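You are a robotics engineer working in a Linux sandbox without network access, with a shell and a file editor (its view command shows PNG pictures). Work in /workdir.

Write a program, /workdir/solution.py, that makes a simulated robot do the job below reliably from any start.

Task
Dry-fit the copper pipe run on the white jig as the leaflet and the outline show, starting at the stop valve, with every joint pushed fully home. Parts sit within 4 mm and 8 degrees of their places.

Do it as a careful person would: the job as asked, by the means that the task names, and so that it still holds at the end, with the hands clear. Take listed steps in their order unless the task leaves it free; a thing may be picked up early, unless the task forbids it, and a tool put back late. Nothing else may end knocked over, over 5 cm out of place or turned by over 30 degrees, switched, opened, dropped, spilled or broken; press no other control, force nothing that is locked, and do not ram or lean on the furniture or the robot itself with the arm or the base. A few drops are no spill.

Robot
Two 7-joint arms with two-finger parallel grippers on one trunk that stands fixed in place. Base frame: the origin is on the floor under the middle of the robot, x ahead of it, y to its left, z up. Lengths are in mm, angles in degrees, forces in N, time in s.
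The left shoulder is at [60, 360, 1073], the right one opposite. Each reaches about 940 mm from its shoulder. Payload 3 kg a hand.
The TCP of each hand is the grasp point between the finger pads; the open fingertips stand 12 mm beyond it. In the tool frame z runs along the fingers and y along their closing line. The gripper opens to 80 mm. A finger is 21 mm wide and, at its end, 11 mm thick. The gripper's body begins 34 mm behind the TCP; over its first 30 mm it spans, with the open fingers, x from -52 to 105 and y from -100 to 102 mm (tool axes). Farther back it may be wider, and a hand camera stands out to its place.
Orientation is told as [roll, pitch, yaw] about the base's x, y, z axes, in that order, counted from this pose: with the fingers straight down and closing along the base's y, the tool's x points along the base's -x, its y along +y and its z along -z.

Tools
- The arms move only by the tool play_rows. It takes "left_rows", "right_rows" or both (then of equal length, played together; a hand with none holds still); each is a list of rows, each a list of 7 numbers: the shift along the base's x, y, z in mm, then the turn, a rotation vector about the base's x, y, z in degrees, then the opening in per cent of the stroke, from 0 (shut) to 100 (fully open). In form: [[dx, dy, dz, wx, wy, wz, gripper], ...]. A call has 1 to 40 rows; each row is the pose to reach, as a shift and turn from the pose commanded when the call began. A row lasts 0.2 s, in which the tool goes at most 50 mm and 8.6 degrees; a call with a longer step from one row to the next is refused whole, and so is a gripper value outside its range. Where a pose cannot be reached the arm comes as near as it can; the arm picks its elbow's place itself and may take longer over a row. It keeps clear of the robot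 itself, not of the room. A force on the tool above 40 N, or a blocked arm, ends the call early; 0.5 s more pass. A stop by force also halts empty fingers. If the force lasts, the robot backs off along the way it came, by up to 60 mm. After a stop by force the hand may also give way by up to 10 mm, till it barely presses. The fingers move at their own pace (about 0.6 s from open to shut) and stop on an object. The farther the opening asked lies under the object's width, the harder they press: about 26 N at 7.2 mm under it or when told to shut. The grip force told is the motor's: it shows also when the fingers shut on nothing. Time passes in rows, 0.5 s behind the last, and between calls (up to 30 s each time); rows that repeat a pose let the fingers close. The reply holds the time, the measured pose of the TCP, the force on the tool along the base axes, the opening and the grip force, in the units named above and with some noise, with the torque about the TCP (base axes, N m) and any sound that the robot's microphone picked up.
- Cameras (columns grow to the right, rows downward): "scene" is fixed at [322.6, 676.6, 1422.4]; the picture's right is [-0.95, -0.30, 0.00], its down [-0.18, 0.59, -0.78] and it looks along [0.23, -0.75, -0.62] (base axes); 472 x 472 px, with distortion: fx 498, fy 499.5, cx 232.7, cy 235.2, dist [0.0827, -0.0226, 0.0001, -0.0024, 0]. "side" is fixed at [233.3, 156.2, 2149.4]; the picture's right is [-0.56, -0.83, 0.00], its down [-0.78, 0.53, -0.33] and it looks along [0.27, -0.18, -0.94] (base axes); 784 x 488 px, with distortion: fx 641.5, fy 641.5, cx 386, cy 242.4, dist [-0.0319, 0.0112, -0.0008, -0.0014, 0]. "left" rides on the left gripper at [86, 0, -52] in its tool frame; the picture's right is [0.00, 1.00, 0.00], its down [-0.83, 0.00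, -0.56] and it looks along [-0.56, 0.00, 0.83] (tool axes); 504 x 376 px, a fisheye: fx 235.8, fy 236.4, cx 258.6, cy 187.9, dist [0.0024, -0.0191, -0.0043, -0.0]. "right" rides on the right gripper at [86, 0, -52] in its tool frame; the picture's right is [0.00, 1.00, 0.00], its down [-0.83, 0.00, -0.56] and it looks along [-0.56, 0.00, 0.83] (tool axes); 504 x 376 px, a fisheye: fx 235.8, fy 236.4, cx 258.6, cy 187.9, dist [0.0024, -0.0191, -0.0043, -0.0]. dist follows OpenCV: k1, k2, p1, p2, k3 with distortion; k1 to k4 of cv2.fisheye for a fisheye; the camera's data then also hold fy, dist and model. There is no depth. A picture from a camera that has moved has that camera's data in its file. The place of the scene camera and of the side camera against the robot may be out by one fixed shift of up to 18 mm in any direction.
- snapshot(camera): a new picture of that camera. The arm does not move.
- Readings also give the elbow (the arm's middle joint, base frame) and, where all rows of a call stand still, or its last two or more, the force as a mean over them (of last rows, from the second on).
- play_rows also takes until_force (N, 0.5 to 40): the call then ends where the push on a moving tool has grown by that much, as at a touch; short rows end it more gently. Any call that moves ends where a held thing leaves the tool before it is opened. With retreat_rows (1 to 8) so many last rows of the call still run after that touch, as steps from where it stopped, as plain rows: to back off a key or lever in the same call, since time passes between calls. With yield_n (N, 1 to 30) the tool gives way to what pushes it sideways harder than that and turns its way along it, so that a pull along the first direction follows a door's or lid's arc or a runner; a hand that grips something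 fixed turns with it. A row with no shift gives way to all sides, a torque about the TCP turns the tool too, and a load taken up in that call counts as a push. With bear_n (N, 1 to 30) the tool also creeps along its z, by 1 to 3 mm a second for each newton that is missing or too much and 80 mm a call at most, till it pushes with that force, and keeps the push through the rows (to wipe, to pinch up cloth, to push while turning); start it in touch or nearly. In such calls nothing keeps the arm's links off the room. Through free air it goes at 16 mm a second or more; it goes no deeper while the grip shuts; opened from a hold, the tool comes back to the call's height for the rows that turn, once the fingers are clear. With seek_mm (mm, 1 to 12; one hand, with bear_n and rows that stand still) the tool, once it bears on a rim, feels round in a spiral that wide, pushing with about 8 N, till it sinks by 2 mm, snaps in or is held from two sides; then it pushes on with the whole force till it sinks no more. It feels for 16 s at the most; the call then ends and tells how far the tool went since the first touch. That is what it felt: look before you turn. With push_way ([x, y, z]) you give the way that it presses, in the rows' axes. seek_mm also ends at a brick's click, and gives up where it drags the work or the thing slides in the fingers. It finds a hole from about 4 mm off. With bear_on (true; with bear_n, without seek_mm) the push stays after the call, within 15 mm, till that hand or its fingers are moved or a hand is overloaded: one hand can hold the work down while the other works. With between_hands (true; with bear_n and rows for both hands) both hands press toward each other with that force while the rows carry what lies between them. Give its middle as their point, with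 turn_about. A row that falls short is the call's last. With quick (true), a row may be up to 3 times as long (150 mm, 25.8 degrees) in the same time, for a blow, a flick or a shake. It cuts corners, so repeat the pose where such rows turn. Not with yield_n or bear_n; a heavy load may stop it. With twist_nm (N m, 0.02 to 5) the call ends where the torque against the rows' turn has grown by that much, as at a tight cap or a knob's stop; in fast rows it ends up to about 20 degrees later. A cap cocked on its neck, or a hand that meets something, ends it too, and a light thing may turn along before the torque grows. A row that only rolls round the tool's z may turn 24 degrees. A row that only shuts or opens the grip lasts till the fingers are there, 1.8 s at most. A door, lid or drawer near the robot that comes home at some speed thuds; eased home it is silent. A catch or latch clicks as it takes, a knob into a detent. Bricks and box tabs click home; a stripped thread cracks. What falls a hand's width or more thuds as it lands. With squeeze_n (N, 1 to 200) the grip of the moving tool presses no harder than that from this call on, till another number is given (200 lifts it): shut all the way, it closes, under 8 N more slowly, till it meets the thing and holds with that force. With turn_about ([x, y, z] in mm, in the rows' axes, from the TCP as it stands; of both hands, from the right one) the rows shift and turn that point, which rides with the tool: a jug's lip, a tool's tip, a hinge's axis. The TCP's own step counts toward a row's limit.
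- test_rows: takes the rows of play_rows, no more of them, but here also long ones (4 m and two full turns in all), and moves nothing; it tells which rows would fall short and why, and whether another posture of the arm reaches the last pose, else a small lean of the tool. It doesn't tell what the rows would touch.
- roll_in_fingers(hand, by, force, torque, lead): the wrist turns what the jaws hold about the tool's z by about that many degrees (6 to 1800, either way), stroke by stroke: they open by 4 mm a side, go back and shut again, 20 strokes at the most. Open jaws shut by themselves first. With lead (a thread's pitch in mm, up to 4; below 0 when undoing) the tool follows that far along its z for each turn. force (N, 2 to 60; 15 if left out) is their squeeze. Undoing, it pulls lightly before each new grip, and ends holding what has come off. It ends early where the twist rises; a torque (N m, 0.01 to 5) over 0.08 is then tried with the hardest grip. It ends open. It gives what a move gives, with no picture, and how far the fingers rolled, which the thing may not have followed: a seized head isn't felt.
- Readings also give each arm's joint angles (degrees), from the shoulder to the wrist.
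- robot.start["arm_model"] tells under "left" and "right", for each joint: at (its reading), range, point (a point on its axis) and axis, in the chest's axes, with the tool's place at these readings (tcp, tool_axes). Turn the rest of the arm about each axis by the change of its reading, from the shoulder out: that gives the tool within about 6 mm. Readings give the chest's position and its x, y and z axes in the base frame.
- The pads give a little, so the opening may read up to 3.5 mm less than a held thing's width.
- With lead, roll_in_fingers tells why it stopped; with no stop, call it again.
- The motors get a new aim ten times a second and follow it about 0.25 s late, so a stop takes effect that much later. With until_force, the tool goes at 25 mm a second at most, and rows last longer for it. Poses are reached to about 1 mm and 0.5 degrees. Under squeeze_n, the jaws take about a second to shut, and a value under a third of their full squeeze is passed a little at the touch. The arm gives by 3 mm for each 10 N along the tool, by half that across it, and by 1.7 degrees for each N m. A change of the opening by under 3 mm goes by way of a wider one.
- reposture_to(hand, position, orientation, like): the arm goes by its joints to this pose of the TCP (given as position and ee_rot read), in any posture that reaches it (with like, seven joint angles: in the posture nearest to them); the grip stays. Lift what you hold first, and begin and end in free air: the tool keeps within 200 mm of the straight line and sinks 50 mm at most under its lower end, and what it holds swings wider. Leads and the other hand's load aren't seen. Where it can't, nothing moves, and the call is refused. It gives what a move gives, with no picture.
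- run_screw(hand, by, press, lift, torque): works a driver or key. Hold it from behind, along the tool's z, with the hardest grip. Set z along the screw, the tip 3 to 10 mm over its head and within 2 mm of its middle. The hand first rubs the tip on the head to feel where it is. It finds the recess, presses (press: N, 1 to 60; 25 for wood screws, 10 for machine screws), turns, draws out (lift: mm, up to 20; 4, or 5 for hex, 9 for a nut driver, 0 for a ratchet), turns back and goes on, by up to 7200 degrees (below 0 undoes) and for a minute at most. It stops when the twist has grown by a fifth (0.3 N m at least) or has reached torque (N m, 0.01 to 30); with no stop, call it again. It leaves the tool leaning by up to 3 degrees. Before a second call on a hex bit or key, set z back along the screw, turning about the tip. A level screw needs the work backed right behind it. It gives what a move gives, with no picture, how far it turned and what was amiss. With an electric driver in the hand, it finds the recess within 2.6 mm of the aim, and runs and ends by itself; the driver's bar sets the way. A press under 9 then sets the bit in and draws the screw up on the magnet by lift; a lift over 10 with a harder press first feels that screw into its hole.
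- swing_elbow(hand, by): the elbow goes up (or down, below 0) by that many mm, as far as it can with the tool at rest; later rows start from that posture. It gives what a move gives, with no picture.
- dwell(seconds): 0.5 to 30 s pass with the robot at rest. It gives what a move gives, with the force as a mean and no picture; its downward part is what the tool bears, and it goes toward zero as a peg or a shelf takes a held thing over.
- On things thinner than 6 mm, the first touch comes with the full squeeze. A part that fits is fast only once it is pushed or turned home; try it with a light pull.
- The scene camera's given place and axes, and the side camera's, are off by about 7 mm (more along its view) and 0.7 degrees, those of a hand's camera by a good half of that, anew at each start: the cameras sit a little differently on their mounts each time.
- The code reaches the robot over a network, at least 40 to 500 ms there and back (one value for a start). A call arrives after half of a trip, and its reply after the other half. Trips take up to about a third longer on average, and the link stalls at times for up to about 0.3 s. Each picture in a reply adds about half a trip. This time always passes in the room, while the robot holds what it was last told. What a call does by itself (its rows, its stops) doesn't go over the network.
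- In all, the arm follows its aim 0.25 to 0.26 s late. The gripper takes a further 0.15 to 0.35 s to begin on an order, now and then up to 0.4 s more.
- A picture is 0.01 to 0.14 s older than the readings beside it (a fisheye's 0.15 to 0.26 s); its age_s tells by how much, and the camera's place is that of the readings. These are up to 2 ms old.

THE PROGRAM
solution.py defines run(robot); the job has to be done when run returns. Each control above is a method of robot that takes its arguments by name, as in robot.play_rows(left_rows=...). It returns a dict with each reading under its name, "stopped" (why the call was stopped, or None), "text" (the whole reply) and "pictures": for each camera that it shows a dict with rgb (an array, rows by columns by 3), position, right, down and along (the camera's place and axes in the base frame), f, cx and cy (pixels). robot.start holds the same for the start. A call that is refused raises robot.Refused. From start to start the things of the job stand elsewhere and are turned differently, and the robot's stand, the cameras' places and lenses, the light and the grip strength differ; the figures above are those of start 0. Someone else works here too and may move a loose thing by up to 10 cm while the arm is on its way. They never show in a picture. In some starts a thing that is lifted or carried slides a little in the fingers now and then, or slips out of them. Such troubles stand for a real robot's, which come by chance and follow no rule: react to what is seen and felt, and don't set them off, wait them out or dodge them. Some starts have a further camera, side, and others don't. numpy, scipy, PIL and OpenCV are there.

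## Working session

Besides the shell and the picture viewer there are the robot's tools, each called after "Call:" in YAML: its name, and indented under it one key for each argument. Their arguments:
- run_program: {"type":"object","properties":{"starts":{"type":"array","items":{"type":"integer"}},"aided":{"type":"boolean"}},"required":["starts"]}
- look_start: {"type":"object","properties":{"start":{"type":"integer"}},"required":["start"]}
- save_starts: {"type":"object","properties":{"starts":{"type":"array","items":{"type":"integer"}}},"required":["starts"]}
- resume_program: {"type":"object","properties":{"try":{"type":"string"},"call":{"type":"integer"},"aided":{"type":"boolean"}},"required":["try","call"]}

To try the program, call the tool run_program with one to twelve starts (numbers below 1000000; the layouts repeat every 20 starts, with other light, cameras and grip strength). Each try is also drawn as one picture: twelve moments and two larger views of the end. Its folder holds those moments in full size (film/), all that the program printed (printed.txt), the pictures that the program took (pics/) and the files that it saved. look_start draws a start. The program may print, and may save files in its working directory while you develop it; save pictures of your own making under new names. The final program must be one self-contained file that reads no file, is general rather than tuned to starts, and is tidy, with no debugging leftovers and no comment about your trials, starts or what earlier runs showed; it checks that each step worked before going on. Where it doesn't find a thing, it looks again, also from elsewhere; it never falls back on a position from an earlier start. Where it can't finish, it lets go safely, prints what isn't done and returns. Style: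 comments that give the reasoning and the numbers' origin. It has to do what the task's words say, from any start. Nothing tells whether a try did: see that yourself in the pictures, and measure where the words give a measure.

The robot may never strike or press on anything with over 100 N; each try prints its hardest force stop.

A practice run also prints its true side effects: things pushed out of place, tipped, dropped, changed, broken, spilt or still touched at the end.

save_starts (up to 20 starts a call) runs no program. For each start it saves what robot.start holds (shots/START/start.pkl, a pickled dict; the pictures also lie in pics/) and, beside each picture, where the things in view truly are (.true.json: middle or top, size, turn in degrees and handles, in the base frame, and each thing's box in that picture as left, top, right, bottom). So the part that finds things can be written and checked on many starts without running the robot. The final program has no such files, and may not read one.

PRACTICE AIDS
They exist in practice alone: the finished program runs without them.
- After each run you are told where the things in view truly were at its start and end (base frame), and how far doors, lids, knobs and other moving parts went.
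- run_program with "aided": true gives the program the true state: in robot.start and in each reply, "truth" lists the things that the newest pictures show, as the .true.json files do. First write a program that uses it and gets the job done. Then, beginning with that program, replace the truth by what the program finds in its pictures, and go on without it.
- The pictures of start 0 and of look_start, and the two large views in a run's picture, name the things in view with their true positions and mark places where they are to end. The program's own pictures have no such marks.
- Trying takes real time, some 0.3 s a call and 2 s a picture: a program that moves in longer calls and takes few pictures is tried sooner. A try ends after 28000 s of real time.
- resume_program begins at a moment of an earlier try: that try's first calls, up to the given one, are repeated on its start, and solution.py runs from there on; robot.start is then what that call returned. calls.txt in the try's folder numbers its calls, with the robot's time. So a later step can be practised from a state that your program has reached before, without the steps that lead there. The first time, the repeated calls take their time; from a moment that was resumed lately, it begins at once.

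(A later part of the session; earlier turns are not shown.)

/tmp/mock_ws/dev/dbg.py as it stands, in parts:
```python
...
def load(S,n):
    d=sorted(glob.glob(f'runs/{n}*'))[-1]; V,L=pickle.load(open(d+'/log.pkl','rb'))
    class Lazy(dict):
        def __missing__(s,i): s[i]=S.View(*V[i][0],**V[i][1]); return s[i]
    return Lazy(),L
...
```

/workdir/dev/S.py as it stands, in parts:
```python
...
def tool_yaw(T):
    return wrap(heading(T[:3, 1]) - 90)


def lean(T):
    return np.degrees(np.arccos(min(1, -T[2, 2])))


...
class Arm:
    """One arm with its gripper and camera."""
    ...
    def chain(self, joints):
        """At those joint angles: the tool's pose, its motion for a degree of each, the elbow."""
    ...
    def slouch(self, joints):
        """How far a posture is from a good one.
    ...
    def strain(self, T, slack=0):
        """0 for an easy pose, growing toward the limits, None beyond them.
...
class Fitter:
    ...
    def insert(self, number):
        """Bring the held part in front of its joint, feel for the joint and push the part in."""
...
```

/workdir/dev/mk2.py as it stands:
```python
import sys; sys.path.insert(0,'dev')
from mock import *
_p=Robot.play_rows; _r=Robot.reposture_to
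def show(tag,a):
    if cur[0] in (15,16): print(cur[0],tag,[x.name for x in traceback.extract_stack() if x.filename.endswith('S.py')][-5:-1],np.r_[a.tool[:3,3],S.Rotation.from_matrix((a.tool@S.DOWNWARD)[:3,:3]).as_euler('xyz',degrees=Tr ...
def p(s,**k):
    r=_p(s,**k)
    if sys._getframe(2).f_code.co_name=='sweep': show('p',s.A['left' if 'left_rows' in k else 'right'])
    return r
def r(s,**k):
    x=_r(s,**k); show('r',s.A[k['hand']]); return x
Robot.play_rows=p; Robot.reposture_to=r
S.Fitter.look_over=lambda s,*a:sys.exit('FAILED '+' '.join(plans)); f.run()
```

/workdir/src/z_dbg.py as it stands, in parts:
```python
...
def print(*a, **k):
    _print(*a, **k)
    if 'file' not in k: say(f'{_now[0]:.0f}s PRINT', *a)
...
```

```bash
cd /workdir; nproc; cp -r src src_bak6; python - <<'E'
import sys;sys.path.insert(0,'dev')
import S,pickle,numpy as np
np.set_printoptions(precision=0,suppress=True)
class R: start=pickle.load(open('shots/11/start.pkl','rb'))
for side in ('left','right'):
    a=S.Arm(R,side); print(side,a.shoulder); print(a.model['point'],a.model['axis'].round(2),a.model['range'],a.model['at'])
    for like in ([30,-5,0,127,0,58,30],[-30,-5,0,127,0,58,-30]):
        T=a.chain(np.array(like,float))[0]; print(like,T[:3,3],S.tool_yaw(T),S.lean(T),a.slouch(np.array(like,float)),a.strain(T))
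for k in range(20):
    R.start=pickle.load(open(f'shots/{k}/start.pkl','rb')); print(k,S.Arm(R,'right').shoulder,end='; ')
E
```

```text
2
left [  60.  360. 1073.]
[[ 60. 360.   0.]
 [ 60. 360.   0.]
 [ 26. 358. 314.]
 [ 81. 298. 320.]
 [346.  25. 222.]
 [346.  25. 222.]
 [409. -36. 114.]] [[ 0.  0. -1.]
 [-0.  1.  0.]
 [ 0.  0. -1.]
 [ 1.  1.  0.]
 [-1.  1.  0.]
 [ 1.  1.  0.]
 [ 0. -0.  1.]] [[-164.  164.]
 [ -99.   99.]
 [-164.  164.]
 [   6.  174.]
 [-164.  164.]
 [ -33.  179.]
 [-209.  119.]] [ -3.  -6.  50. 121.   5.  63.  45.]
[30, -5, 0, 127, 0, 58, 30] [ 503.  104. 1055.] 0.025165213299231937 0.0 0.9623461315990127 0.0
[-30, -5, 0, 127, 0, 58, -30] [ 503.  616. 1055.] 0.025165192733197728 0.0 7.7893536803005645 0.0
right [  60. -360. 1073.]
[[  60. -360.    0.]
 [  60. -360.    0.]
 [-212. -416.  150.]
 [-171. -453.  211.]
 [ 220. -473.  176.]
 [ 220. -473.  176.]
 [ 308. -468.   69.]] [[ 0.  0.  1.]
 [-0.  1.  0.]
 [-1. -0.  0.]
 [ 0.  1.  0.]
 [ 1.  0. -0.]
 [-0.  1.  0.]
 [-0.  0. -1.]] [[-164.  164.]
 [ -99.   99.]
 [-164.  164.]
 [   6.  174.]
 [-164.  164.]
 [ -33.  179.]
 [-209.  119.]] [ 12. -62. -33. 165. -30.  74.   3.]
[30, -5, 0, 127, 0, 58, 30] [ 503. -104. 1055.] 0.025325810808482174 0.002915470742918783 0.9634674732162836 0.0
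[-30, -5, 0, 127, 0, 58, -30] [ 504. -616. 1055.] 0.0253257077101523 0.002915470742918783 7.791663720272183 0.0
0 [  60. -360. 1073.]; 1 [  60. -360. 1073.]; 2 [  60. -360. 1073.]; 3 [  60. -360. 1073.]; 4 [  60. -360. 1073.]; 5 [  60. -360. 1073.]; 6 [  60. -360. 1073.]; 7 [  60. -360. 1073.]; 8 [  60. -360. 1073.]; 9 [  60. -360. 1073.]; 10 [  60. -360. 1073.]; 11 [  60. -360. 1073.]; 12 [  60. -360. 1073.]; 13 [  60. -360. 1073.]; 14 [  60. -360. 1073.]; 15 [  60. -360. 1073.]; 16 [  60. -360. 1073.]; 17 [  60. -360. 1073.]; 18 [  60. -360. 1073.]; 19 [  60. -360. 1073.]; 
```

```bash
cd /workdir; grep -n "Wall" src/*.py | head; grep -n "chain(" src/*.py dev/mock.py dev/mk2.py; cat src/z_dbg.py
```

```text
src/d_jig.py:115:Wall = namedtuple("Wall", "point normal end", defaults=(-np.inf,))
src/d_jig.py:162:    return table @ board, Wall(carry(table, (0, offset - TABLE_TO_WALL, 0)), normal)
src/d_jig.py:180:    return [Wall(carry(table, (offset, 0, 0)), table[:3, :3] @ unit(np.array([-1, slope, .36])),
src/f_site.py:160:        for wall in [Wall(carry(self.jig, (0, 130, 0)), -self.jig[:3, 1]), *self.walls]:
src/e_arm.py:46:    def chain(self, joints):
src/e_arm.py:60:            S, motion, _ = self.chain(joints)
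src/e_arm.py:74:        out = max(0, self.outward * (self.chain(joints)[2] - self.shoulder)[1] + 210 - self.elbow_room)
src/e_arm.py:163:        here, options = self.chain(self.joints)[0], [(self.slouch(self.joints) - .6, [])]
src/e_arm.py:167:                free = np.linalg.svd(self.chain(trail[-1])[1])[2][-1]    # it doesn't move the tool
src/e_arm.py:191:                self.reposture(self.chain(like)[0], like)
dev/mock.py:34:    T,_,el=a.chain(a.joints); w=wc(a,a.joints)
dev/mock.py:40:        for k,a in s.A.items(): a.tool=a.chain(a.joints)[0]; a.aim=a.tool
dev/mock.py:49:        T,_,el=a.chain(a.joints); lo,hi=a.model['range'].T
dev/mock.py:66:            P,J,_=a.chain(q); e=np.r_[(T-P)[:3,3],S.turn_between(P,T)]
dev/mock.py:74:        a.joints=q; a.tool=a.chain(q)[0]

# ===== development hooks
import pickle, time, traceback, sys
LOG = []; _me = [None]; _truth = [[]]
def _fmt(T): return np.r_[T[:3, 3], Rotation.from_matrix(T[:3, :3]).as_euler('xyz', degrees=True)].round(1).tolist()
def _fmt_tool(T): return _fmt(T @ DOWNWARD)
def _s(a):
    if isinstance(a, np.ndarray): return str(_fmt(a) if a.shape == (4, 4) else a.round(1).tolist()).replace(',', '')
    return f'{a:.2f}' if isinstance(a, (float, np.floating)) else str(a)
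def _true_of(kind, point):
    key = kind.name.split()[0] if kind.is_pipe else kind.name.split()[-1]
    c = [t for t in _truth[0] if key in t['name'].split() and 'centre' in t]
    return min(c, key=lambda t: norm(np.array(t['centre']) - point), default=None)
_out = open('trace.txt', 'w')
def say(*a): print(*map(_s, a), file=_out, flush=True)
def note(*a):
    extra = []; me = _me[0]
    if a[0] == 'hold':
        T = me.arm.tool @ inv(me.grasp); t = _true_of(me.held.kind, carry(T, me.held.kind.middle)); extra = ['#', len(LOG) - 4]
        if t: extra += ['true', (np.array(t['centre']) - carry(T, me.held.kind.middle)) @ me.arm.tool[:3, :3], t['tilt']]
    if a[0] == 'seen':
        k = STEPS[a[1]].kind; m = carry(me.site.drawn(a[1]), k.middle); t = _true_of(k, m); extra = ['#', len(LOG) - 3]
        if t: extra += ['true', np.array(t['centre']) - m, t['yaw'] % 90]
    say('  ', *a, *extra)
_print = print
def print(*a, **k):
    _print(*a, **k)
    if 'file' not in k: say(f'{_now[0]:.0f}s PRINT', *a)
_now = [0, 0]; _last = ['']
_read = Arm.read
def _r(self, reply):
    _read(self, reply); _now[0] = reply['time']; _last[0] = reply['text']
    ex = [k for k in reply if 'lean' in k or 'sound' in k or 'heard' in k]
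    if ex: say('   !!', reply['time'], {k: reply[k] for k in ex})
    if DEBUG.get('calls'): say('      .', reply['time'], self.side[0], _fmt_tool(self.tool), self.width, reply[self.side + '_force'], (self.stopped or '')[:70], self.joints.round().astype(int).tolist(), np.round(reply[self.side + "_elbow"]))
Arm.read = _r
_vinit = View.__init__
VIEWS = []
def _vi(self, *a, **k):
    _vinit(self, *a, **k); self.id = len(VIEWS); VIEWS.append((a, k))
View.__init__ = _vi
_fit = fit
def fit(kind, start, views, others, pivot, spread, reach=6):
    T, q = _fit(kind, start, views, others, pivot, spread, reach)
    f = sys._getframe(1)
    while f.f_code.co_name.startswith('<'): f = f.f_back
    who = f.f_code.co_name
    if who not in ('take_stock', 'rate'):
        LOG.append(dict(who=who, kind=kind.name, start=start, views=[v.id for v in views], others=[np.float32(o) for o in others], pivot=pivot, spread=spread, reach=reach, T=T, q=q, t=_now[0]))
        if who in ('pick',): say('   pick #', len(LOG) - 1, q, inv(pivot) @ T @ inv(start) @ pivot)
    return T, q
def _wrap(name, after):
    f = getattr(Fitter, name)
    def g(self, *a, **k):
        t = time.process_time(); r = f(self, *a, **k); s = after(self, r, *a)
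        say(f'{_now[0]:.0f}s {name} [{time.process_time() - t:.0f}]', *s)
        return r
    setattr(Fitter, name, g)
def _meas(s, r, p):
    t = _true_of(p.kind, p.middle())
    return (p.kind.name, p.T, LOG[-1]['q'], '#', len(LOG) - 1, *(['true', np.array(t['centre']) - p.middle(), t['yaw'], t['tilt']] if t else []))
_wrap('survey_jig', lambda s, r, a: (s.site.jig, *[x for a in s.arms for x in (a.mount, a.white.round(2).tolist())]))
_wrap('survey_table', lambda s, r, a: (*[x for p, n, e in s.site.walls for x in (carry(inv(s.site.jig), p), n.round(2).tolist(), e - s.site.jig[1, 3])], inv(s.site.jig) @ s.site.boards[1][0], s.site.boards[1][2]))
_wrap('take_stock', lambda s, r, *a: [len(s.site.loose) + len(s.site.placed), 'v', len(VIEWS) - 1] + [f'{p.kind.name[:4]}({p.T[0,3]:.0f},{p.T[1,3]:.0f},{heading(p.T[:3,0]):.0f})' for p in s.site.loose])
_wrap('measure', _meas)
_wrap('plan', lambda s, r, p, n, sl=0: ['no plan'] if r is None else (n, r[0].side, r[1].tool @ DOWNWARD, 'at', r[2] @ DOWNWARD, *(['relay', r[3] @ DOWNWARD] if r[3] is not None else [])))
_wrap('take', lambda s, r, *a: [s.arm.width, s.grasp @ DOWNWARD])
_wrap('lift_out', lambda s, r, p: [p.T])
_wrap('insert', lambda s, r, n: [n])
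_wrap('finish', lambda s, r: [])
_wrap('topple', lambda s, r, p: [p.T])
_adj = Fitter.press
def _adj2(self, *a):
    try:
        _adj(self, *a); self.robot.snapshot(camera='scene'); out = []
        for n in self.site.placed:
            k = STEPS[n].kind; m = carry(level(*(np.round((self.site.jig[:2, 3] - (12, 11)) / 50) * 50 + (12, 11)), 752) @ level(STEPS[n].x, STEPS[n].y, AXIS, STEPS[n].yaw), k.middle); t = _true_of(k, m)
            if t and n > 2 and not k.is_pipe: out.append(f"{n}:({t['centre'][0] - m[0]:.1f},{t['centre'][1] - m[1]:.1f})")
        say('       now', *out)
    except Trouble as e: say('   PRESS FAILED', *a, e); raise
Fitter.press = _adj2
_re = Arm.right_elbow
def _re2(self):
    j = self.joints; _re(self)
    if self.joints is not j and DEBUG.get('elbow'): say('   elbow', self.side[0], j.round().astype(int), self.joints.round().astype(int))
Arm.right_elbow = _re2
_cal = calibrate
def calibrate(jig, shots):
    r = _cal(jig, shots); say('cal', jig, [s[0] for s in shots]); LOG.append(dict(who='cal', jig=jig, shots=shots, r=r)); return r
class _Robot:
    def __init__(self, robot): self.__dict__['r'] = robot
    def __getattr__(self, k): return getattr(self.r, k)
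    def snapshot(self, **k):
        r = self.r.snapshot(**k); t = r.get('truth') or []
        _truth[0] = t if isinstance(t, list) else [x for v in t.values() for x in v]
        return r
def run(robot):
    try:
        _me[0] = Fitter(_Robot(robot)); _me[0].run()
    except Exception as e:
        print(repr(e), [(f.name, f.lineno) for f in traceback.extract_tb(e.__traceback__)][2:]); print(_last[0][:300])
    finally: pickle.dump((VIEWS, LOG), open('log.pkl', 'wb'))
```

```bash
cd /workdir; cat src/c_see.py src/d_jig.py
```

```text
# ------------------------------------------------------------------ pictures

class View:
    """One picture with its camera. mount corrects the place that the camera reports.

    hand holds the pieces of the hand that are in sight, board the kit board's corners.
    """

    def __init__(self, data, mount=np.eye(4), white=(1, 1, 1), hand=(), board=()):
        u, _, vt = np.linalg.svd(np.array([data["right"], data["down"], data["along"]]).T)
        self.reported = pose(data["position"])
        self.reported[:3, :3] = u @ vt
        self.place = self.reported @ mount
        self.data, self.hand, self.board = data, list(hand), list(board)
        self.rgb = (data["rgb"] / np.asarray(white)).astype(np.float32)
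        self.maps = {}

    def project(self, points, place=None):
        q = carry(inv(self.place if place is None else place), points)
        x, y, z = q[..., 0], q[..., 1], q[..., 2]
        k = self.data["dist"]
        if self.data["model"] == "fisheye":
            r = np.hypot(x, y) + 1e-9
            t = np.arctan2(r * 1.0042, z)   # calibration finds the lenses 0.42 % longer than told
            s = t * np.polyval([*k[::-1], 1], np.minimum(t * t, 1.7)) / r
            x, y = x * s, y * s
        else:
            a, b = x / np.maximum(z, 1), y / np.maximum(z, 1)
            r2 = np.minimum(a * a + b * b, 1)
            s = np.polyval([k[4], k[1], k[0], 1], r2)
            x = a * s + 2 * k[2] * a * b + k[3] * (r2 + 2 * a * a)
            y = b * s + 2 * k[3] * a * b + k[2] * (r2 + 2 * b * b)
        return np.stack([self.data["f"] * x + self.data["cx"],
                         self.data["fy"] * y + self.data["cy"]], -1)

    def within(self, uv, margin=5):
        """Which pixels lie in the picture, and in the 245 px circle of a fisheye."""
        rows, cols = self.rgb.shape[:2]
        ok = ((uv > margin) & (uv < (cols - margin, rows - margin))).all(-1)
        if self.data["model"] == "fisheye":
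            ok &= norm(uv - (self.data["cx"], self.data["cy"]), axis=-1) < 245 - margin
        return ok

    def covered(self, pieces):
        """The pixels that those convex pieces cover."""
        mask = np.zeros(self.rgb.shape[:2], np.uint8)
        for piece in pieces:
            # a fisheye bends straight edges, so the piece is drawn through points along them
            local = carry(inv(self.place), piece)
            if local[:, 2].max() > 20:
                rim = piece[cv2.convexHull(np.float32(local[:, :2] / np.maximum(local[:, 2:], 1)),
                                           returnPoints=False)[:, 0]]
                rim = np.linspace(rim, np.roll(rim, -1, 0), 9, axis=1).reshape(-1, 3)
                cv2.fillPoly(mask, [np.int32(self.project(rim))], 1)
        return mask > 0

    def plan(self, image, frame, half, step=1, hidden=()):
        """The image laid on the xy plane of frame (x down the rows), and what of it is seen."""
        x, y = (np.arange(-h, h + 1, step) for h in np.broadcast_to(half, 2))
        grid = carry(frame, np.stack(np.meshgrid(x, y, 0, indexing="ij"), -1)[:, :, 0])
        uv = self.project(grid).astype(np.float32)
        free = self.within(np.moveaxis(np.indices(self.rgb.shape[:2])[::-1], 0, -1))
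        free = cv2.erode(np.uint8(free & ~self.covered([*self.hand, *hidden])), np.ones((5, 5)))
        return (cv2.remap(image, uv, None, cv2.INTER_LINEAR),
                cv2.remap(free, uv, None, cv2.INTER_NEAREST) > 0)

    def share(self, colour):
        """Per pixel, from 0 to 1, how much it looks like that material.

        Log colour ratios don't change with shade. With the jig as white, the hue below is
        about 0.35 on copper, 0.08 on the wood and 0 on the jig; brass is yellower than wood.
        Nearly black pixels (saddles, finger pads) have no hue to speak of, and wood looks
        yellow where its red is clipped.
        """
        if colour not in self.maps:
            r, g, b = np.log(cv2.GaussianBlur(self.rgb, (0, 0), .6) + 6).transpose(2, 0, 1)
            red, yellow = r - g, g - b
            hue = red - .45 * yellow

            def ramp(value, none, full):
                return np.clip((value - none) / (full - none), 0, 1)

            clipped = ramp(np.float32(self.data["rgb"][..., 0]), 240, 250)

            def copper():   # over the wood, which is yellower, its white gleam counts too
                plain = ramp(hue, .12, .24) * ramp(hue, 1.1, .8) * ramp(r, 3.6, 4)
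                near = cv2.dilate(np.uint8(plain > .8), np.ones((15, 15)))
                near &= self.covered(self.board) & ~self.covered(self.hand)
                return np.minimum(plain + near * ramp(yellow, .22, .14) * ramp(g, 4.7, 5), 1)

            self.maps[colour] = {
                "copper": copper,
                "red": lambda: (ramp(red - 1.5 * yellow, .1, .3) * ramp(red, .2, .3)
                                * ramp(r, 3.2, 3.6)),
                "brass": lambda: (ramp(yellow - 1.15 * red, .08, .22) * ramp(red, -.08, 0)
                                  * ramp(r, 3.3, 3.8) * (1 - clipped)),
                "warm": lambda: ramp(red + .5 * yellow, .12, .26),
                "wood": lambda: np.maximum(ramp(red, .1, .2), clipped) * ramp(yellow, .14, .26),
                "felt": lambda: ramp(red, -.08, -.2),
                "paper": lambda: ramp(np.hypot(red, yellow), .22, .12) * ramp(g, 4.1, 4.4),
            }[colour]()
        return self.maps[colour]


def sample(image, uv):
    return cv2.remap(image, uv.astype(np.float32), None, cv2.INTER_CUBIC,
                     borderMode=cv2.BORDER_REPLICATE)


def peak(curves, index):
    """Fractional position of the top of each row near index, by a parabola."""
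    index = np.clip(index, 1, curves.shape[1] - 2)
    a, b, c = (curves[np.arange(len(index)), index + k] for k in (-1, 0, 1))
    return index + np.clip(.5 * (c - a) / np.maximum(2 * b - a - c, 1e-6), -1, 1)


def outline(view, pieces, others):
    """Points on the visible silhouette of convex pieces, with their normals in the picture.

    Hulls are taken in a pinhole view aimed at the pieces. Stretches that overlap one of
    the others are left out: they are hidden, or stand against a misleading ground.
    """
    eye = view.place[:3, 3]
    ahead = np.vstack(pieces).mean(0) - eye
    distance, ahead = norm(ahead), unit(ahead)
    across = unit(np.cross(view.place[:3, 1], ahead))
    axes = np.array([across, np.cross(ahead, across), ahead]).T

    def flatten(points):    # in mm at the distance of the pieces
        q = (points - eye) @ axes
        return q[:, :2] / np.maximum(q[:, 2:], 5) * distance

    def hull(piece):
        flat = flatten(piece)
        order = cv2.convexHull(flat.astype(np.float32), returnPoints=False)[:, 0]
        edges = np.roll(flat[order], -1, 0) - flat[order]
        return piece[order], flat[order], unit(edges[:, ::-1] * (1, -1)), norm(edges, axis=1)

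    def outside(flat, corners, normals):
        return (flat @ normals.T - (corners * normals).sum(1)).max(1)

    hulls = [hull(p) for p in pieces]
    points, outward = [], []
    for corners, _, normals, lengths in hulls:
        ends = np.cumsum(lengths)
        at = np.arange(.5, ends[-1], 1.3)
        edge = np.searchsorted(ends, at)
        back = ((ends[edge] - at) / lengths[edge])[:, None]
        points.append(corners[edge] * back + np.roll(corners, -1, 0)[edge] * (1 - back))
        outward.append(normals[edge] @ axes[:, :2].T)
    points, outward = np.vstack(points), np.vstack(outward)
    keep = np.ones(len(points), bool)
    beside = flatten(points + .7 * outward)
    for _, corners, normals, _ in hulls:
        keep &= outside(beside, corners, normals) > .3
    depth = (points - eye) @ ahead
    for piece, is_hand in [(p, False) for p in others] + [(p, True) for p in view.hand]:
        along = (piece - eye) @ ahead
        if along.max() > 10:
            apart = outside(beside, *hull(piece)[1:3])
            keep &= (apart > .5) | (depth < along.min()) if is_hand else apart > 1.5
    points, outward = points[keep], outward[keep]
    uv = view.project(points)
    along = unit(view.project(points + .2 * np.cross(outward, unit(points - eye))) - uv)
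    normals = along[:, ::-1] * (1, -1)
    normals *= np.sign(((view.project(points + .2 * outward) - uv) * normals).sum(1))[:, None]
    seen = view.within(uv)
    return points[seen], uv[seen], normals[seen]


def find_edges(view, colour, uv, normals, reach, scale):
    """Along each normal, within reach px: where the material ends, and how clearly.

    The colour says which edge is the part's, the brightness step says just where it is.
    Metal mirrors its surroundings near the edge, so the colour is read up to 3 mm inside
    (scale is in px per mm). A warm edge is preferred: the jig's printed line is not.
    """
    deep = int(np.clip(6 * scale, 8, 24))
    s = np.arange(-2 * reach - deep - 2, 2 * reach + 7) / 2
    line = uv[:, None] + normals[:, None] * s[:, None]
    side = normals[:, None, ::-1] * (.8, -.8)
    share, warm, rgb = (sum(sample(image, line + k * side) for k in (-1, 0, 1)) / 3
                        for image in (view.share(colour), view.share("warm"), np.sqrt(view.rgb)))

    def at(values, k):      # k half pixels outward of each place that the edge may have
        return values[:, deep + 2 + k:len(s) - 6 + k]

    inside = np.max([at(share, -k) + at(share, -k - 2) for k in range(2, deep + 1, 3)], 0) / 2
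    inside *= .5 + .5 * np.min([at(warm, -k) for k in (2, 4, 6)], 0)
    drop = inside - np.mean([at(share, k) for k in range(2, 7)], 0)
    merit = np.maximum(drop, 0) * (norm(at(rgb, 1) - at(rgb, -1), axis=2) + .3)
    best = merit.argmax(1)
    return s[deep + 2] + .5 * peak(merit, best), np.clip(drop[np.arange(len(uv)), best], 0, 1)


def fit(kind, start, views, others, pivot, spread, reach=6):
    """Fit a part's silhouette to the views. Returns its pose and a quality from 0 to 1.

    The part may move from start about the frame pivot, by about spread (3 shifts, 3 turns).
    A seventh unknown widens the silhouette, because blur shifts every edge the same way.
    reach is how far, in mm, the first search for edges goes.
    """
    spread = np.r_[spread, .5] + 1e-4
    x = np.zeros(7)

    def placed(x):
        return pivot @ pose(x[:3], x[3:6]) @ inv(pivot) @ start

    for mm in (reach, reach * .7, reach * .4, 1.5, 1, 1):
        T, found = placed(x), []
        for view in views:
            points, uv, normals = outline(view, [carry(T, p) for p in kind.pieces], others)
            if len(points):
                scale = view.data["f"] / norm(T[:3, 3] - view.place[:3, 3])
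                px = np.ceil(max(2, mm * scale))
                offset, clear = find_edges(view, kind.colour, uv, normals, px, scale)
                found.append((view, carry(inv(T), points), uv + normals * offset[:, None],
                              normals, clear, np.full(len(uv), px)))
        if sum(len(f[1]) for f in found) < 15:
            return start, 0
        clear, px = (np.concatenate([f[k] for f in found]) for k in (4, 5))

        def misfit(x):
            return x[6] + np.concatenate([((view.project(carry(placed(x), points)) - edge) * n).sum(1)
                                          for view, points, edge, n, *_ in found])

        r = misfit(x)
        J = np.array([(misfit(x + d) - r) / .01 for d in .01 * np.eye(7)]).T
        step = np.zeros(7)
        for _ in range(5):
            # Cauchy weights; an edge point counts as good to 1 px, since neighbours err alike
            w = clear / (1 + ((r + J @ step) / (px * .3)) ** 2) / (px / 2)
            step = -np.linalg.solve(J.T @ (J * w[:, None]) + np.diag(spread ** -2),
                                    J.T @ (w * r) + x / spread ** 2)
        x += step
    return placed(x), np.mean(np.minimum(clear / .35, 1) * (abs(r + J @ step) < 1.2))


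def lying(kind, doubt):
    """The spread of a fit for a part on the ground. Elbows and stop ends tip over their beads."""
    tip = 12 if kind in (ELBOW, STOP_END) else 2 * doubt
    return 10, 10, doubt, 0 if kind.is_round else tip, tip, 20


def candidates(view, kind, frame, half, hidden, count):
    """The best places (x, y, yaw in frame) for a part lying level, by its shape from above."""
    step = 1.5
    share, seen = view.plan(view.share(kind.colour), frame, half, step, hidden)
    share = cv2.morphologyEx(share * seen, cv2.MORPH_CLOSE, np.ones((7, 7)))    # over highlights
    size = int((norm(kind.cloud, axis=1).max() + 10) / step)
    yaws = range(0, 180 if kind.is_round else 360, 6 if kind.is_pipe else 15)
    scores = []
    for yaw in yaws:
        shape = np.zeros((2 * size + 1,) * 2, np.float32)
        for piece in turned(kind.pieces, yaw):
            cv2.fillConvexPoly(shape, cv2.convexHull(np.int32(piece[:, 1::-1] / step + size + .5)), 1)
        ring = cv2.dilate(shape, np.ones((11, 11))) - cv2.dilate(shape, np.ones((5, 5)))
        scores.append(cv2.filter2D(share, -1, shape / shape.sum() - ring / ring.sum(),
                                   borderType=cv2.BORDER_CONSTANT))
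    best, which, found = np.max(scores, 0), np.argmax(scores, 0), []
    while len(found) < count and best.max() > .45:
        row, col = np.unravel_index(best.argmax(), best.shape)
        found.append((*(np.array([row, col]) * step - half), yaws[which[row, col]]))
        cv2.circle(best, (int(col), int(row)), int(max(25, kind.nose * .7) / step), 0, -1)
    return found


def filling(view, kind, T):
    """From 0 to 1, how well the part's colour fills its picture.

    The sides of a pipe fit a pipe of any length, so there the colour must also stop at both ends.
    """
    def share(points):
        uv = view.project(carry(T, points))
        uv = uv[view.within(uv)]
        return sample(view.share(kind.colour), uv[None]).mean() if len(uv) else 0

    if not kind.is_pipe:
        return max(0, share(kind.cloud))
    ends = [share(lathe([(end * (kind.nose - 8), 6)])) - share(lathe([(end * (kind.nose + 9), 6)]))
            for end in (1, -1)]
    return max(0, share(kind.cloud) + max(0, min(ends))) / 2


def hollowness(views, kind, T):
    """How much more the +x end of a round part looks like a hole than its -x end.

    Across a hole the shade is dark and uneven. A closed end may be as dark, but it is even.
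    """
    scores = []
    for end in (1, -1):
        view = max(views, key=lambda v: end * unit(v.place[:3, 3] - T[:3, 3]) @ T[:3, 0])
        red = np.log(cv2.GaussianBlur(view.rgb[..., 0], (0, 0), .7) + 5)
        face = [[(end * kind.nose, y, z) for y in range(-11, 12)] for z in (-3, 0, 3)]
        back = [[(x, y, 12) for y in range(-6, 7, 3)] for x in (-4, 0, 4)]
        across, lit = (sample(red, view.project(carry(T, points))) for points in (face, back))
        scores.append(np.log(abs(np.diff(across.mean(0))).sum() + .02)
                      + np.median(lit) - np.median(across))
    return scores[0] - scores[1]


# ------------------------------------------------------------------ the jig and the cameras

# Corners of the printed outline, in the jig frame.
OUTLINE = np.array([
    (11.8, 85), (11.8, 34), (15.8, 34), (15.8, -34), (11.8, -34), (11.8, -89), (15.8, -89),
    (15.8, -106.8), (34, -106.8), (34, -110.8), (69, -110.8), (69, -106.8), (86.8, -106.8),
    (86.8, -89), (90.8, -89), (90.8, -14), (86.8, -14), (86.8, 12.7), (118.4, 12.7), (118.4, -14),
    (114.4, -14), (114.4, -89), (118.4, -89), (118.4, -138.4), (69, -138.4), (69, -134.4),
    (34, -134.4), (34, -138.4), (15.8, -138.4), (15.8, -157), (11.8, -157), (11.8, -192),
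    (15.8, -192), (15.8, -241), (-34, -241), (-34, -237), (-69, -237), (-69, -241), (-116.3, -241),
    (-116.3, -209.4), (-69, -209.4), (-69, -213.4), (-34, -213.4), (-34, -209.4), (-15.8, -209.4),
    (-15.8, -192), (-11.8, -192), (-11.8, -157), (-15.8, -157), (-15.8, -89), (-11.8, -89),
    (-11.8, -34), (-15.8, -34), (-15.8, -15.8), (-34, -15.8), (-34, -11.8), (-109, -11.8),
    (-109, -15.8), (-135.3, -15.8), (-135.3, 15.8), (-109, 15.8), (-109, 11.8), (-34, 11.8),
    (-34, 15.8), (-15.8, 15.8), (-15.8, 34), (-11.8, 34), (-11.8, 85)])


def outline_marks():
    """Points on the outline's straight stretches, clear of the saddles, and its direction there."""
    marks = [(*(a + unit(b - a) * s), 0, *unit(b - a), 0) for a, b in zip(OUTLINE, OUTLINE[1:])
             for s in np.arange(3, norm(b - a) - 2.9, 2.5)]
    marks = np.array([m for m in marks if min(np.hypot(m[0] - x, m[1] - y) for x, y, _ in SADDLES) > 22])
    return marks[:, :3], marks[:, 3:]


def find_jig(view, height):
    """The jig's rough pose from the pattern of its seven black saddles, and the match's score."""
    step, half, middle = 2, 520, (620, 0, height + 4)   # all of the table that the arms reach
    grey, seen = view.plan(view.rgb.min(2), pose(middle), half, step)
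    closed = cv2.morphologyEx(grey, cv2.MORPH_CLOSE, np.ones((13, 13)))
    dark = (closed - grey) / (closed + 20) * (seen & (closed > .6 * np.percentile(closed[seen], 90)))
    best, size = (0, None), 130
    for yaw in range(-20, 21, 2):
        pattern = np.zeros((2 * size + 1,) * 2, np.float32)
        for x, y, along in SADDLES:
            corners = carry(level(0, 0, 0, yaw) @ level(x, y, 0, along), box((-3, -15, 0), (3, 15, 0)))
            cv2.fillConvexPoly(pattern, cv2.convexHull(np.int32(corners[:, 1::-1] / step + size + .5)), 1)
        match = cv2.matchTemplate(np.float32(dark), cv2.GaussianBlur(pattern, (0, 0), 1),
                                  cv2.TM_CCOEFF_NORMED)
        _, score, _, (col, row) = cv2.minMaxLoc(match)
        if score > best[0]:
            x, y = (np.array([row, col]) + size) * step - half + middle[:2]
            best = score, level(x, y, height, yaw)
    return best


def find_lines(view, place, marks, ways, reach):
    """Where a thin dark line on white crosses the normal at each mark, within reach px."""
    uv = view.project(marks, place)
    along = unit(view.project(marks + .5 * ways, place) - uv)
    normals = along[:, ::-1] * (1, -1)
    s = np.arange(-reach - 3, reach + 3.1, .25)
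    line = uv[:, None] + normals[:, None] * s[:, None]
    grey = sum(sample(view.rgb.mean(2), line + k * along[:, None]) for k in (-1, 0, 1)) / 3
    left, middle, right = grey[:, :-24], grey[:, 12:-12], grey[:, 24:]
    low, high = np.minimum(left, right), np.maximum(left, right) + 1
    depth = (low - middle) / high
    best, rows = depth.argmax(1), np.arange(len(uv))
    ok = view.within(uv, 8) & ((depth > .08) & (low > .8 * high) & (low > 60))[rows, best]
    # the dip against the mean of both sides isn't pulled by a slope in the light
    dip = ((grey[:, 4:-20] + grey[:, 20:-4]) / 2 - middle) / high
    best = np.where(abs(np.arange(dip.shape[1]) - best[:, None]) <= 3, dip, -1).argmax(1)
    found = uv + normals * (s[12] + .25 * peak(dip, best))[:, None]
    return ok, found[ok], normals[ok]


def locate(view, jig):
    """The camera's pose in the jig frame by the outline alone, with its covariance.

    None if the outline isn't seen well.
    """
    marks, ways = outline_marks()
    guess, x = inv(jig) @ view.place, np.zeros(6)
    spread = np.array([6, 6, 6, 1, 1, 1])
    for reach in (14, 10, 6, 4, 2, 1.5):
        ok, uv, normals = find_lines(view, guess @ pose(x[:3], x[3:]), marks, ways, reach)

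        def misfit(x):
            return ((view.project(marks[ok], guess @ pose(x[:3], x[3:])) - uv) * normals).sum(1)

        solved = least_squares(lambda x: np.r_[misfit(x), .5 * x / spread], x, loss="cauchy",
                               f_scale=max(.3, reach / 5), max_nfev=10)
        x = solved.x
    # Lines of both directions must agree, or the fit has only slid along one of them.
    if min(abs(ways[ok][abs(misfit(x)) < .6]).sum(0)[:2]) > 40:
        return guess @ pose(x[:3], x[3:]), .5 ** 2 * inv(solved.jac.T @ solved.jac)


def calibrate(jig, shots):
    """The jig's pose and both cameras' mounts that best explain all the shots.

    A shot is the camera's number, its reported pose and what locate found. Reported poses
    scatter by about 0.15 mm and 0.05 degrees, the mounts by 4 mm and 0.5 degrees.
    """
    spread = np.r_[30, 30, 30, 5, np.tile([4, 4, 4, .5, .5, .5], 2)]
    scatter = np.diag(np.repeat([.15, .05], 3) ** 2)
    weights = [inv(np.linalg.cholesky(doubt + scatter)) for *_, doubt in shots]

    def unpack(x):
        return jig @ level(*x[:4]), [pose(m[:3], m[3:]) for m in x[4:].reshape(2, 6)]

    def misfit(x):
        frame, mounts = unpack(x)
        errors = [inv(frame @ seen) @ reported @ mounts[k] for k, reported, seen, _ in shots]
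        return np.concatenate([W @ np.r_[E[:3, 3], turn_between(np.eye(4), E)]
                               for W, E in zip(weights, errors)] + [x / spread])

    x = least_squares(misfit, np.zeros(16)).x
    return unpack(least_squares(misfit, x, loss="soft_l1", f_scale=2).x)


# ------------------------------------------------------------------ the table

# An upright or leaning face: a point on it, the normal toward the free side, and the least y it has.
Wall = namedtuple("Wall", "point normal end", defaults=(-np.inf,))
TABLE_TO_WALL = 10  # the gap at the table's end, found by touch


def straight_edge(where, position):
    """Offset and slope of the line through most of the points (where, position)."""
    slopes = np.arange(-.15, .151, .005)
    rest = position - slopes[:, None] * where
    middles = np.median(rest, 1)
    best = np.minimum(abs(rest - middles[:, None]), 6).sum(1).argmin()
    return middles[best], slopes[best]


def table_map(view, table, materials, height=0):
    """Where the view shows those materials, at that height over the table's frame.

    Returns the mask, and the x of its rows and the y of its columns in that frame.
    """
    x, y = np.arange(-300, 401, 2), np.arange(-850, 151, 2)
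    share, seen = view.plan(np.max([view.share(m) for m in materials], 0),
                            table @ pose((50, -350, height)), (350, 500), 2)
    return cv2.morphologyEx(np.uint8(seen & (share > .5)), cv2.MORPH_OPEN, np.ones((3, 3))), x, y


def find_board(view, table):
    """The kit board's pose, and the wall behind it."""
    felt, x, y = table_map(view, table, ["felt"])
    # Gleams hide some of the wood and shadows some of the felt, so the whole rim is matched at once.
    green, wood = (np.float32(table_map(view, table, materials, TABLE_TO_KIT)[0])
                   for materials in (["felt"], ["wood", "copper"]))
    cells, options = np.moveaxis(np.mgrid[-240:241:2, -240:241:2], 0, -1), []
    for yaw in range(-90, 90):
        inside = (KIT - abs(cells @ level(0, 0, 0, yaw)[:2, :2])).min(-1)
        rim = np.clip(inside, -1, 1) * (abs(inside) < 14)
        score = cv2.filter2D(wood - green, -1, rim / abs(rim).sum(), borderType=cv2.BORDER_CONSTANT)
        row, col = np.unravel_index(score.argmax(), score.shape)
        options.append((-score.max(), level(x[row], y[col], TABLE_TO_KIT, yaw)))
    score, board = cheapest(options)
    if -score < .35 or felt.sum() < 1000:
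        raise Trouble("the kit board isn't in sight")
    # The felt ends at the wall, but the board may hide that end: only rows that get as far count.
    least = carry(board, box((*-KIT, 0), (*KIT, 0)))[:, 1].min()
    rows = np.flatnonzero(felt.any(1))
    ends = y[felt[rows].argmax(1)]
    far = ends < least + 12
    offset, slope = straight_edge(x[rows[far]], ends[far]) if far.sum() > 15 else (least, 0)
    normal = table[:3, :3] @ unit(np.array([-slope, 1, 0]))
    return table @ board, Wall(carry(table, (0, offset - TABLE_TO_WALL, 0)), normal)


def find_leaflet(view, table):
    """The face of the leaflet beyond the jig, as a list of one wall, or of none."""
    paper, x, y = table_map(view, table, ["paper"])
    felt = table_map(view, table, ["felt"])[0]
    paper[x < PLATE[1][0] + 20] = 0
    foot = paper.argmax(0)
    # its foot stands on the felt, which a pale wall or a finger in the picture doesn't
    cols = np.flatnonzero((foot > 0) & (felt[foot - 5, np.arange(len(y))] > 0))
    if len(cols) < 40:
        return []
    offset, slope = straight_edge(y[cols], x[foot[cols]])
    # It has ended where felt is seen behind the line of its foot.
    bare = y[(felt * (x[:, None] > offset + slope * y + 8)).sum(0) > 5]
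    end = bare[bare < np.median(y[cols])].max(initial=y[0])
    # it stands as a tent 193 mm deep and 265 mm high, so it leans back by 20 degrees
    return [Wall(carry(table, (offset, 0, 0)), table[:3, :3] @ unit(np.array([-1, slope, .36])),
                 carry(table, (offset, end, 0))[1])]
```

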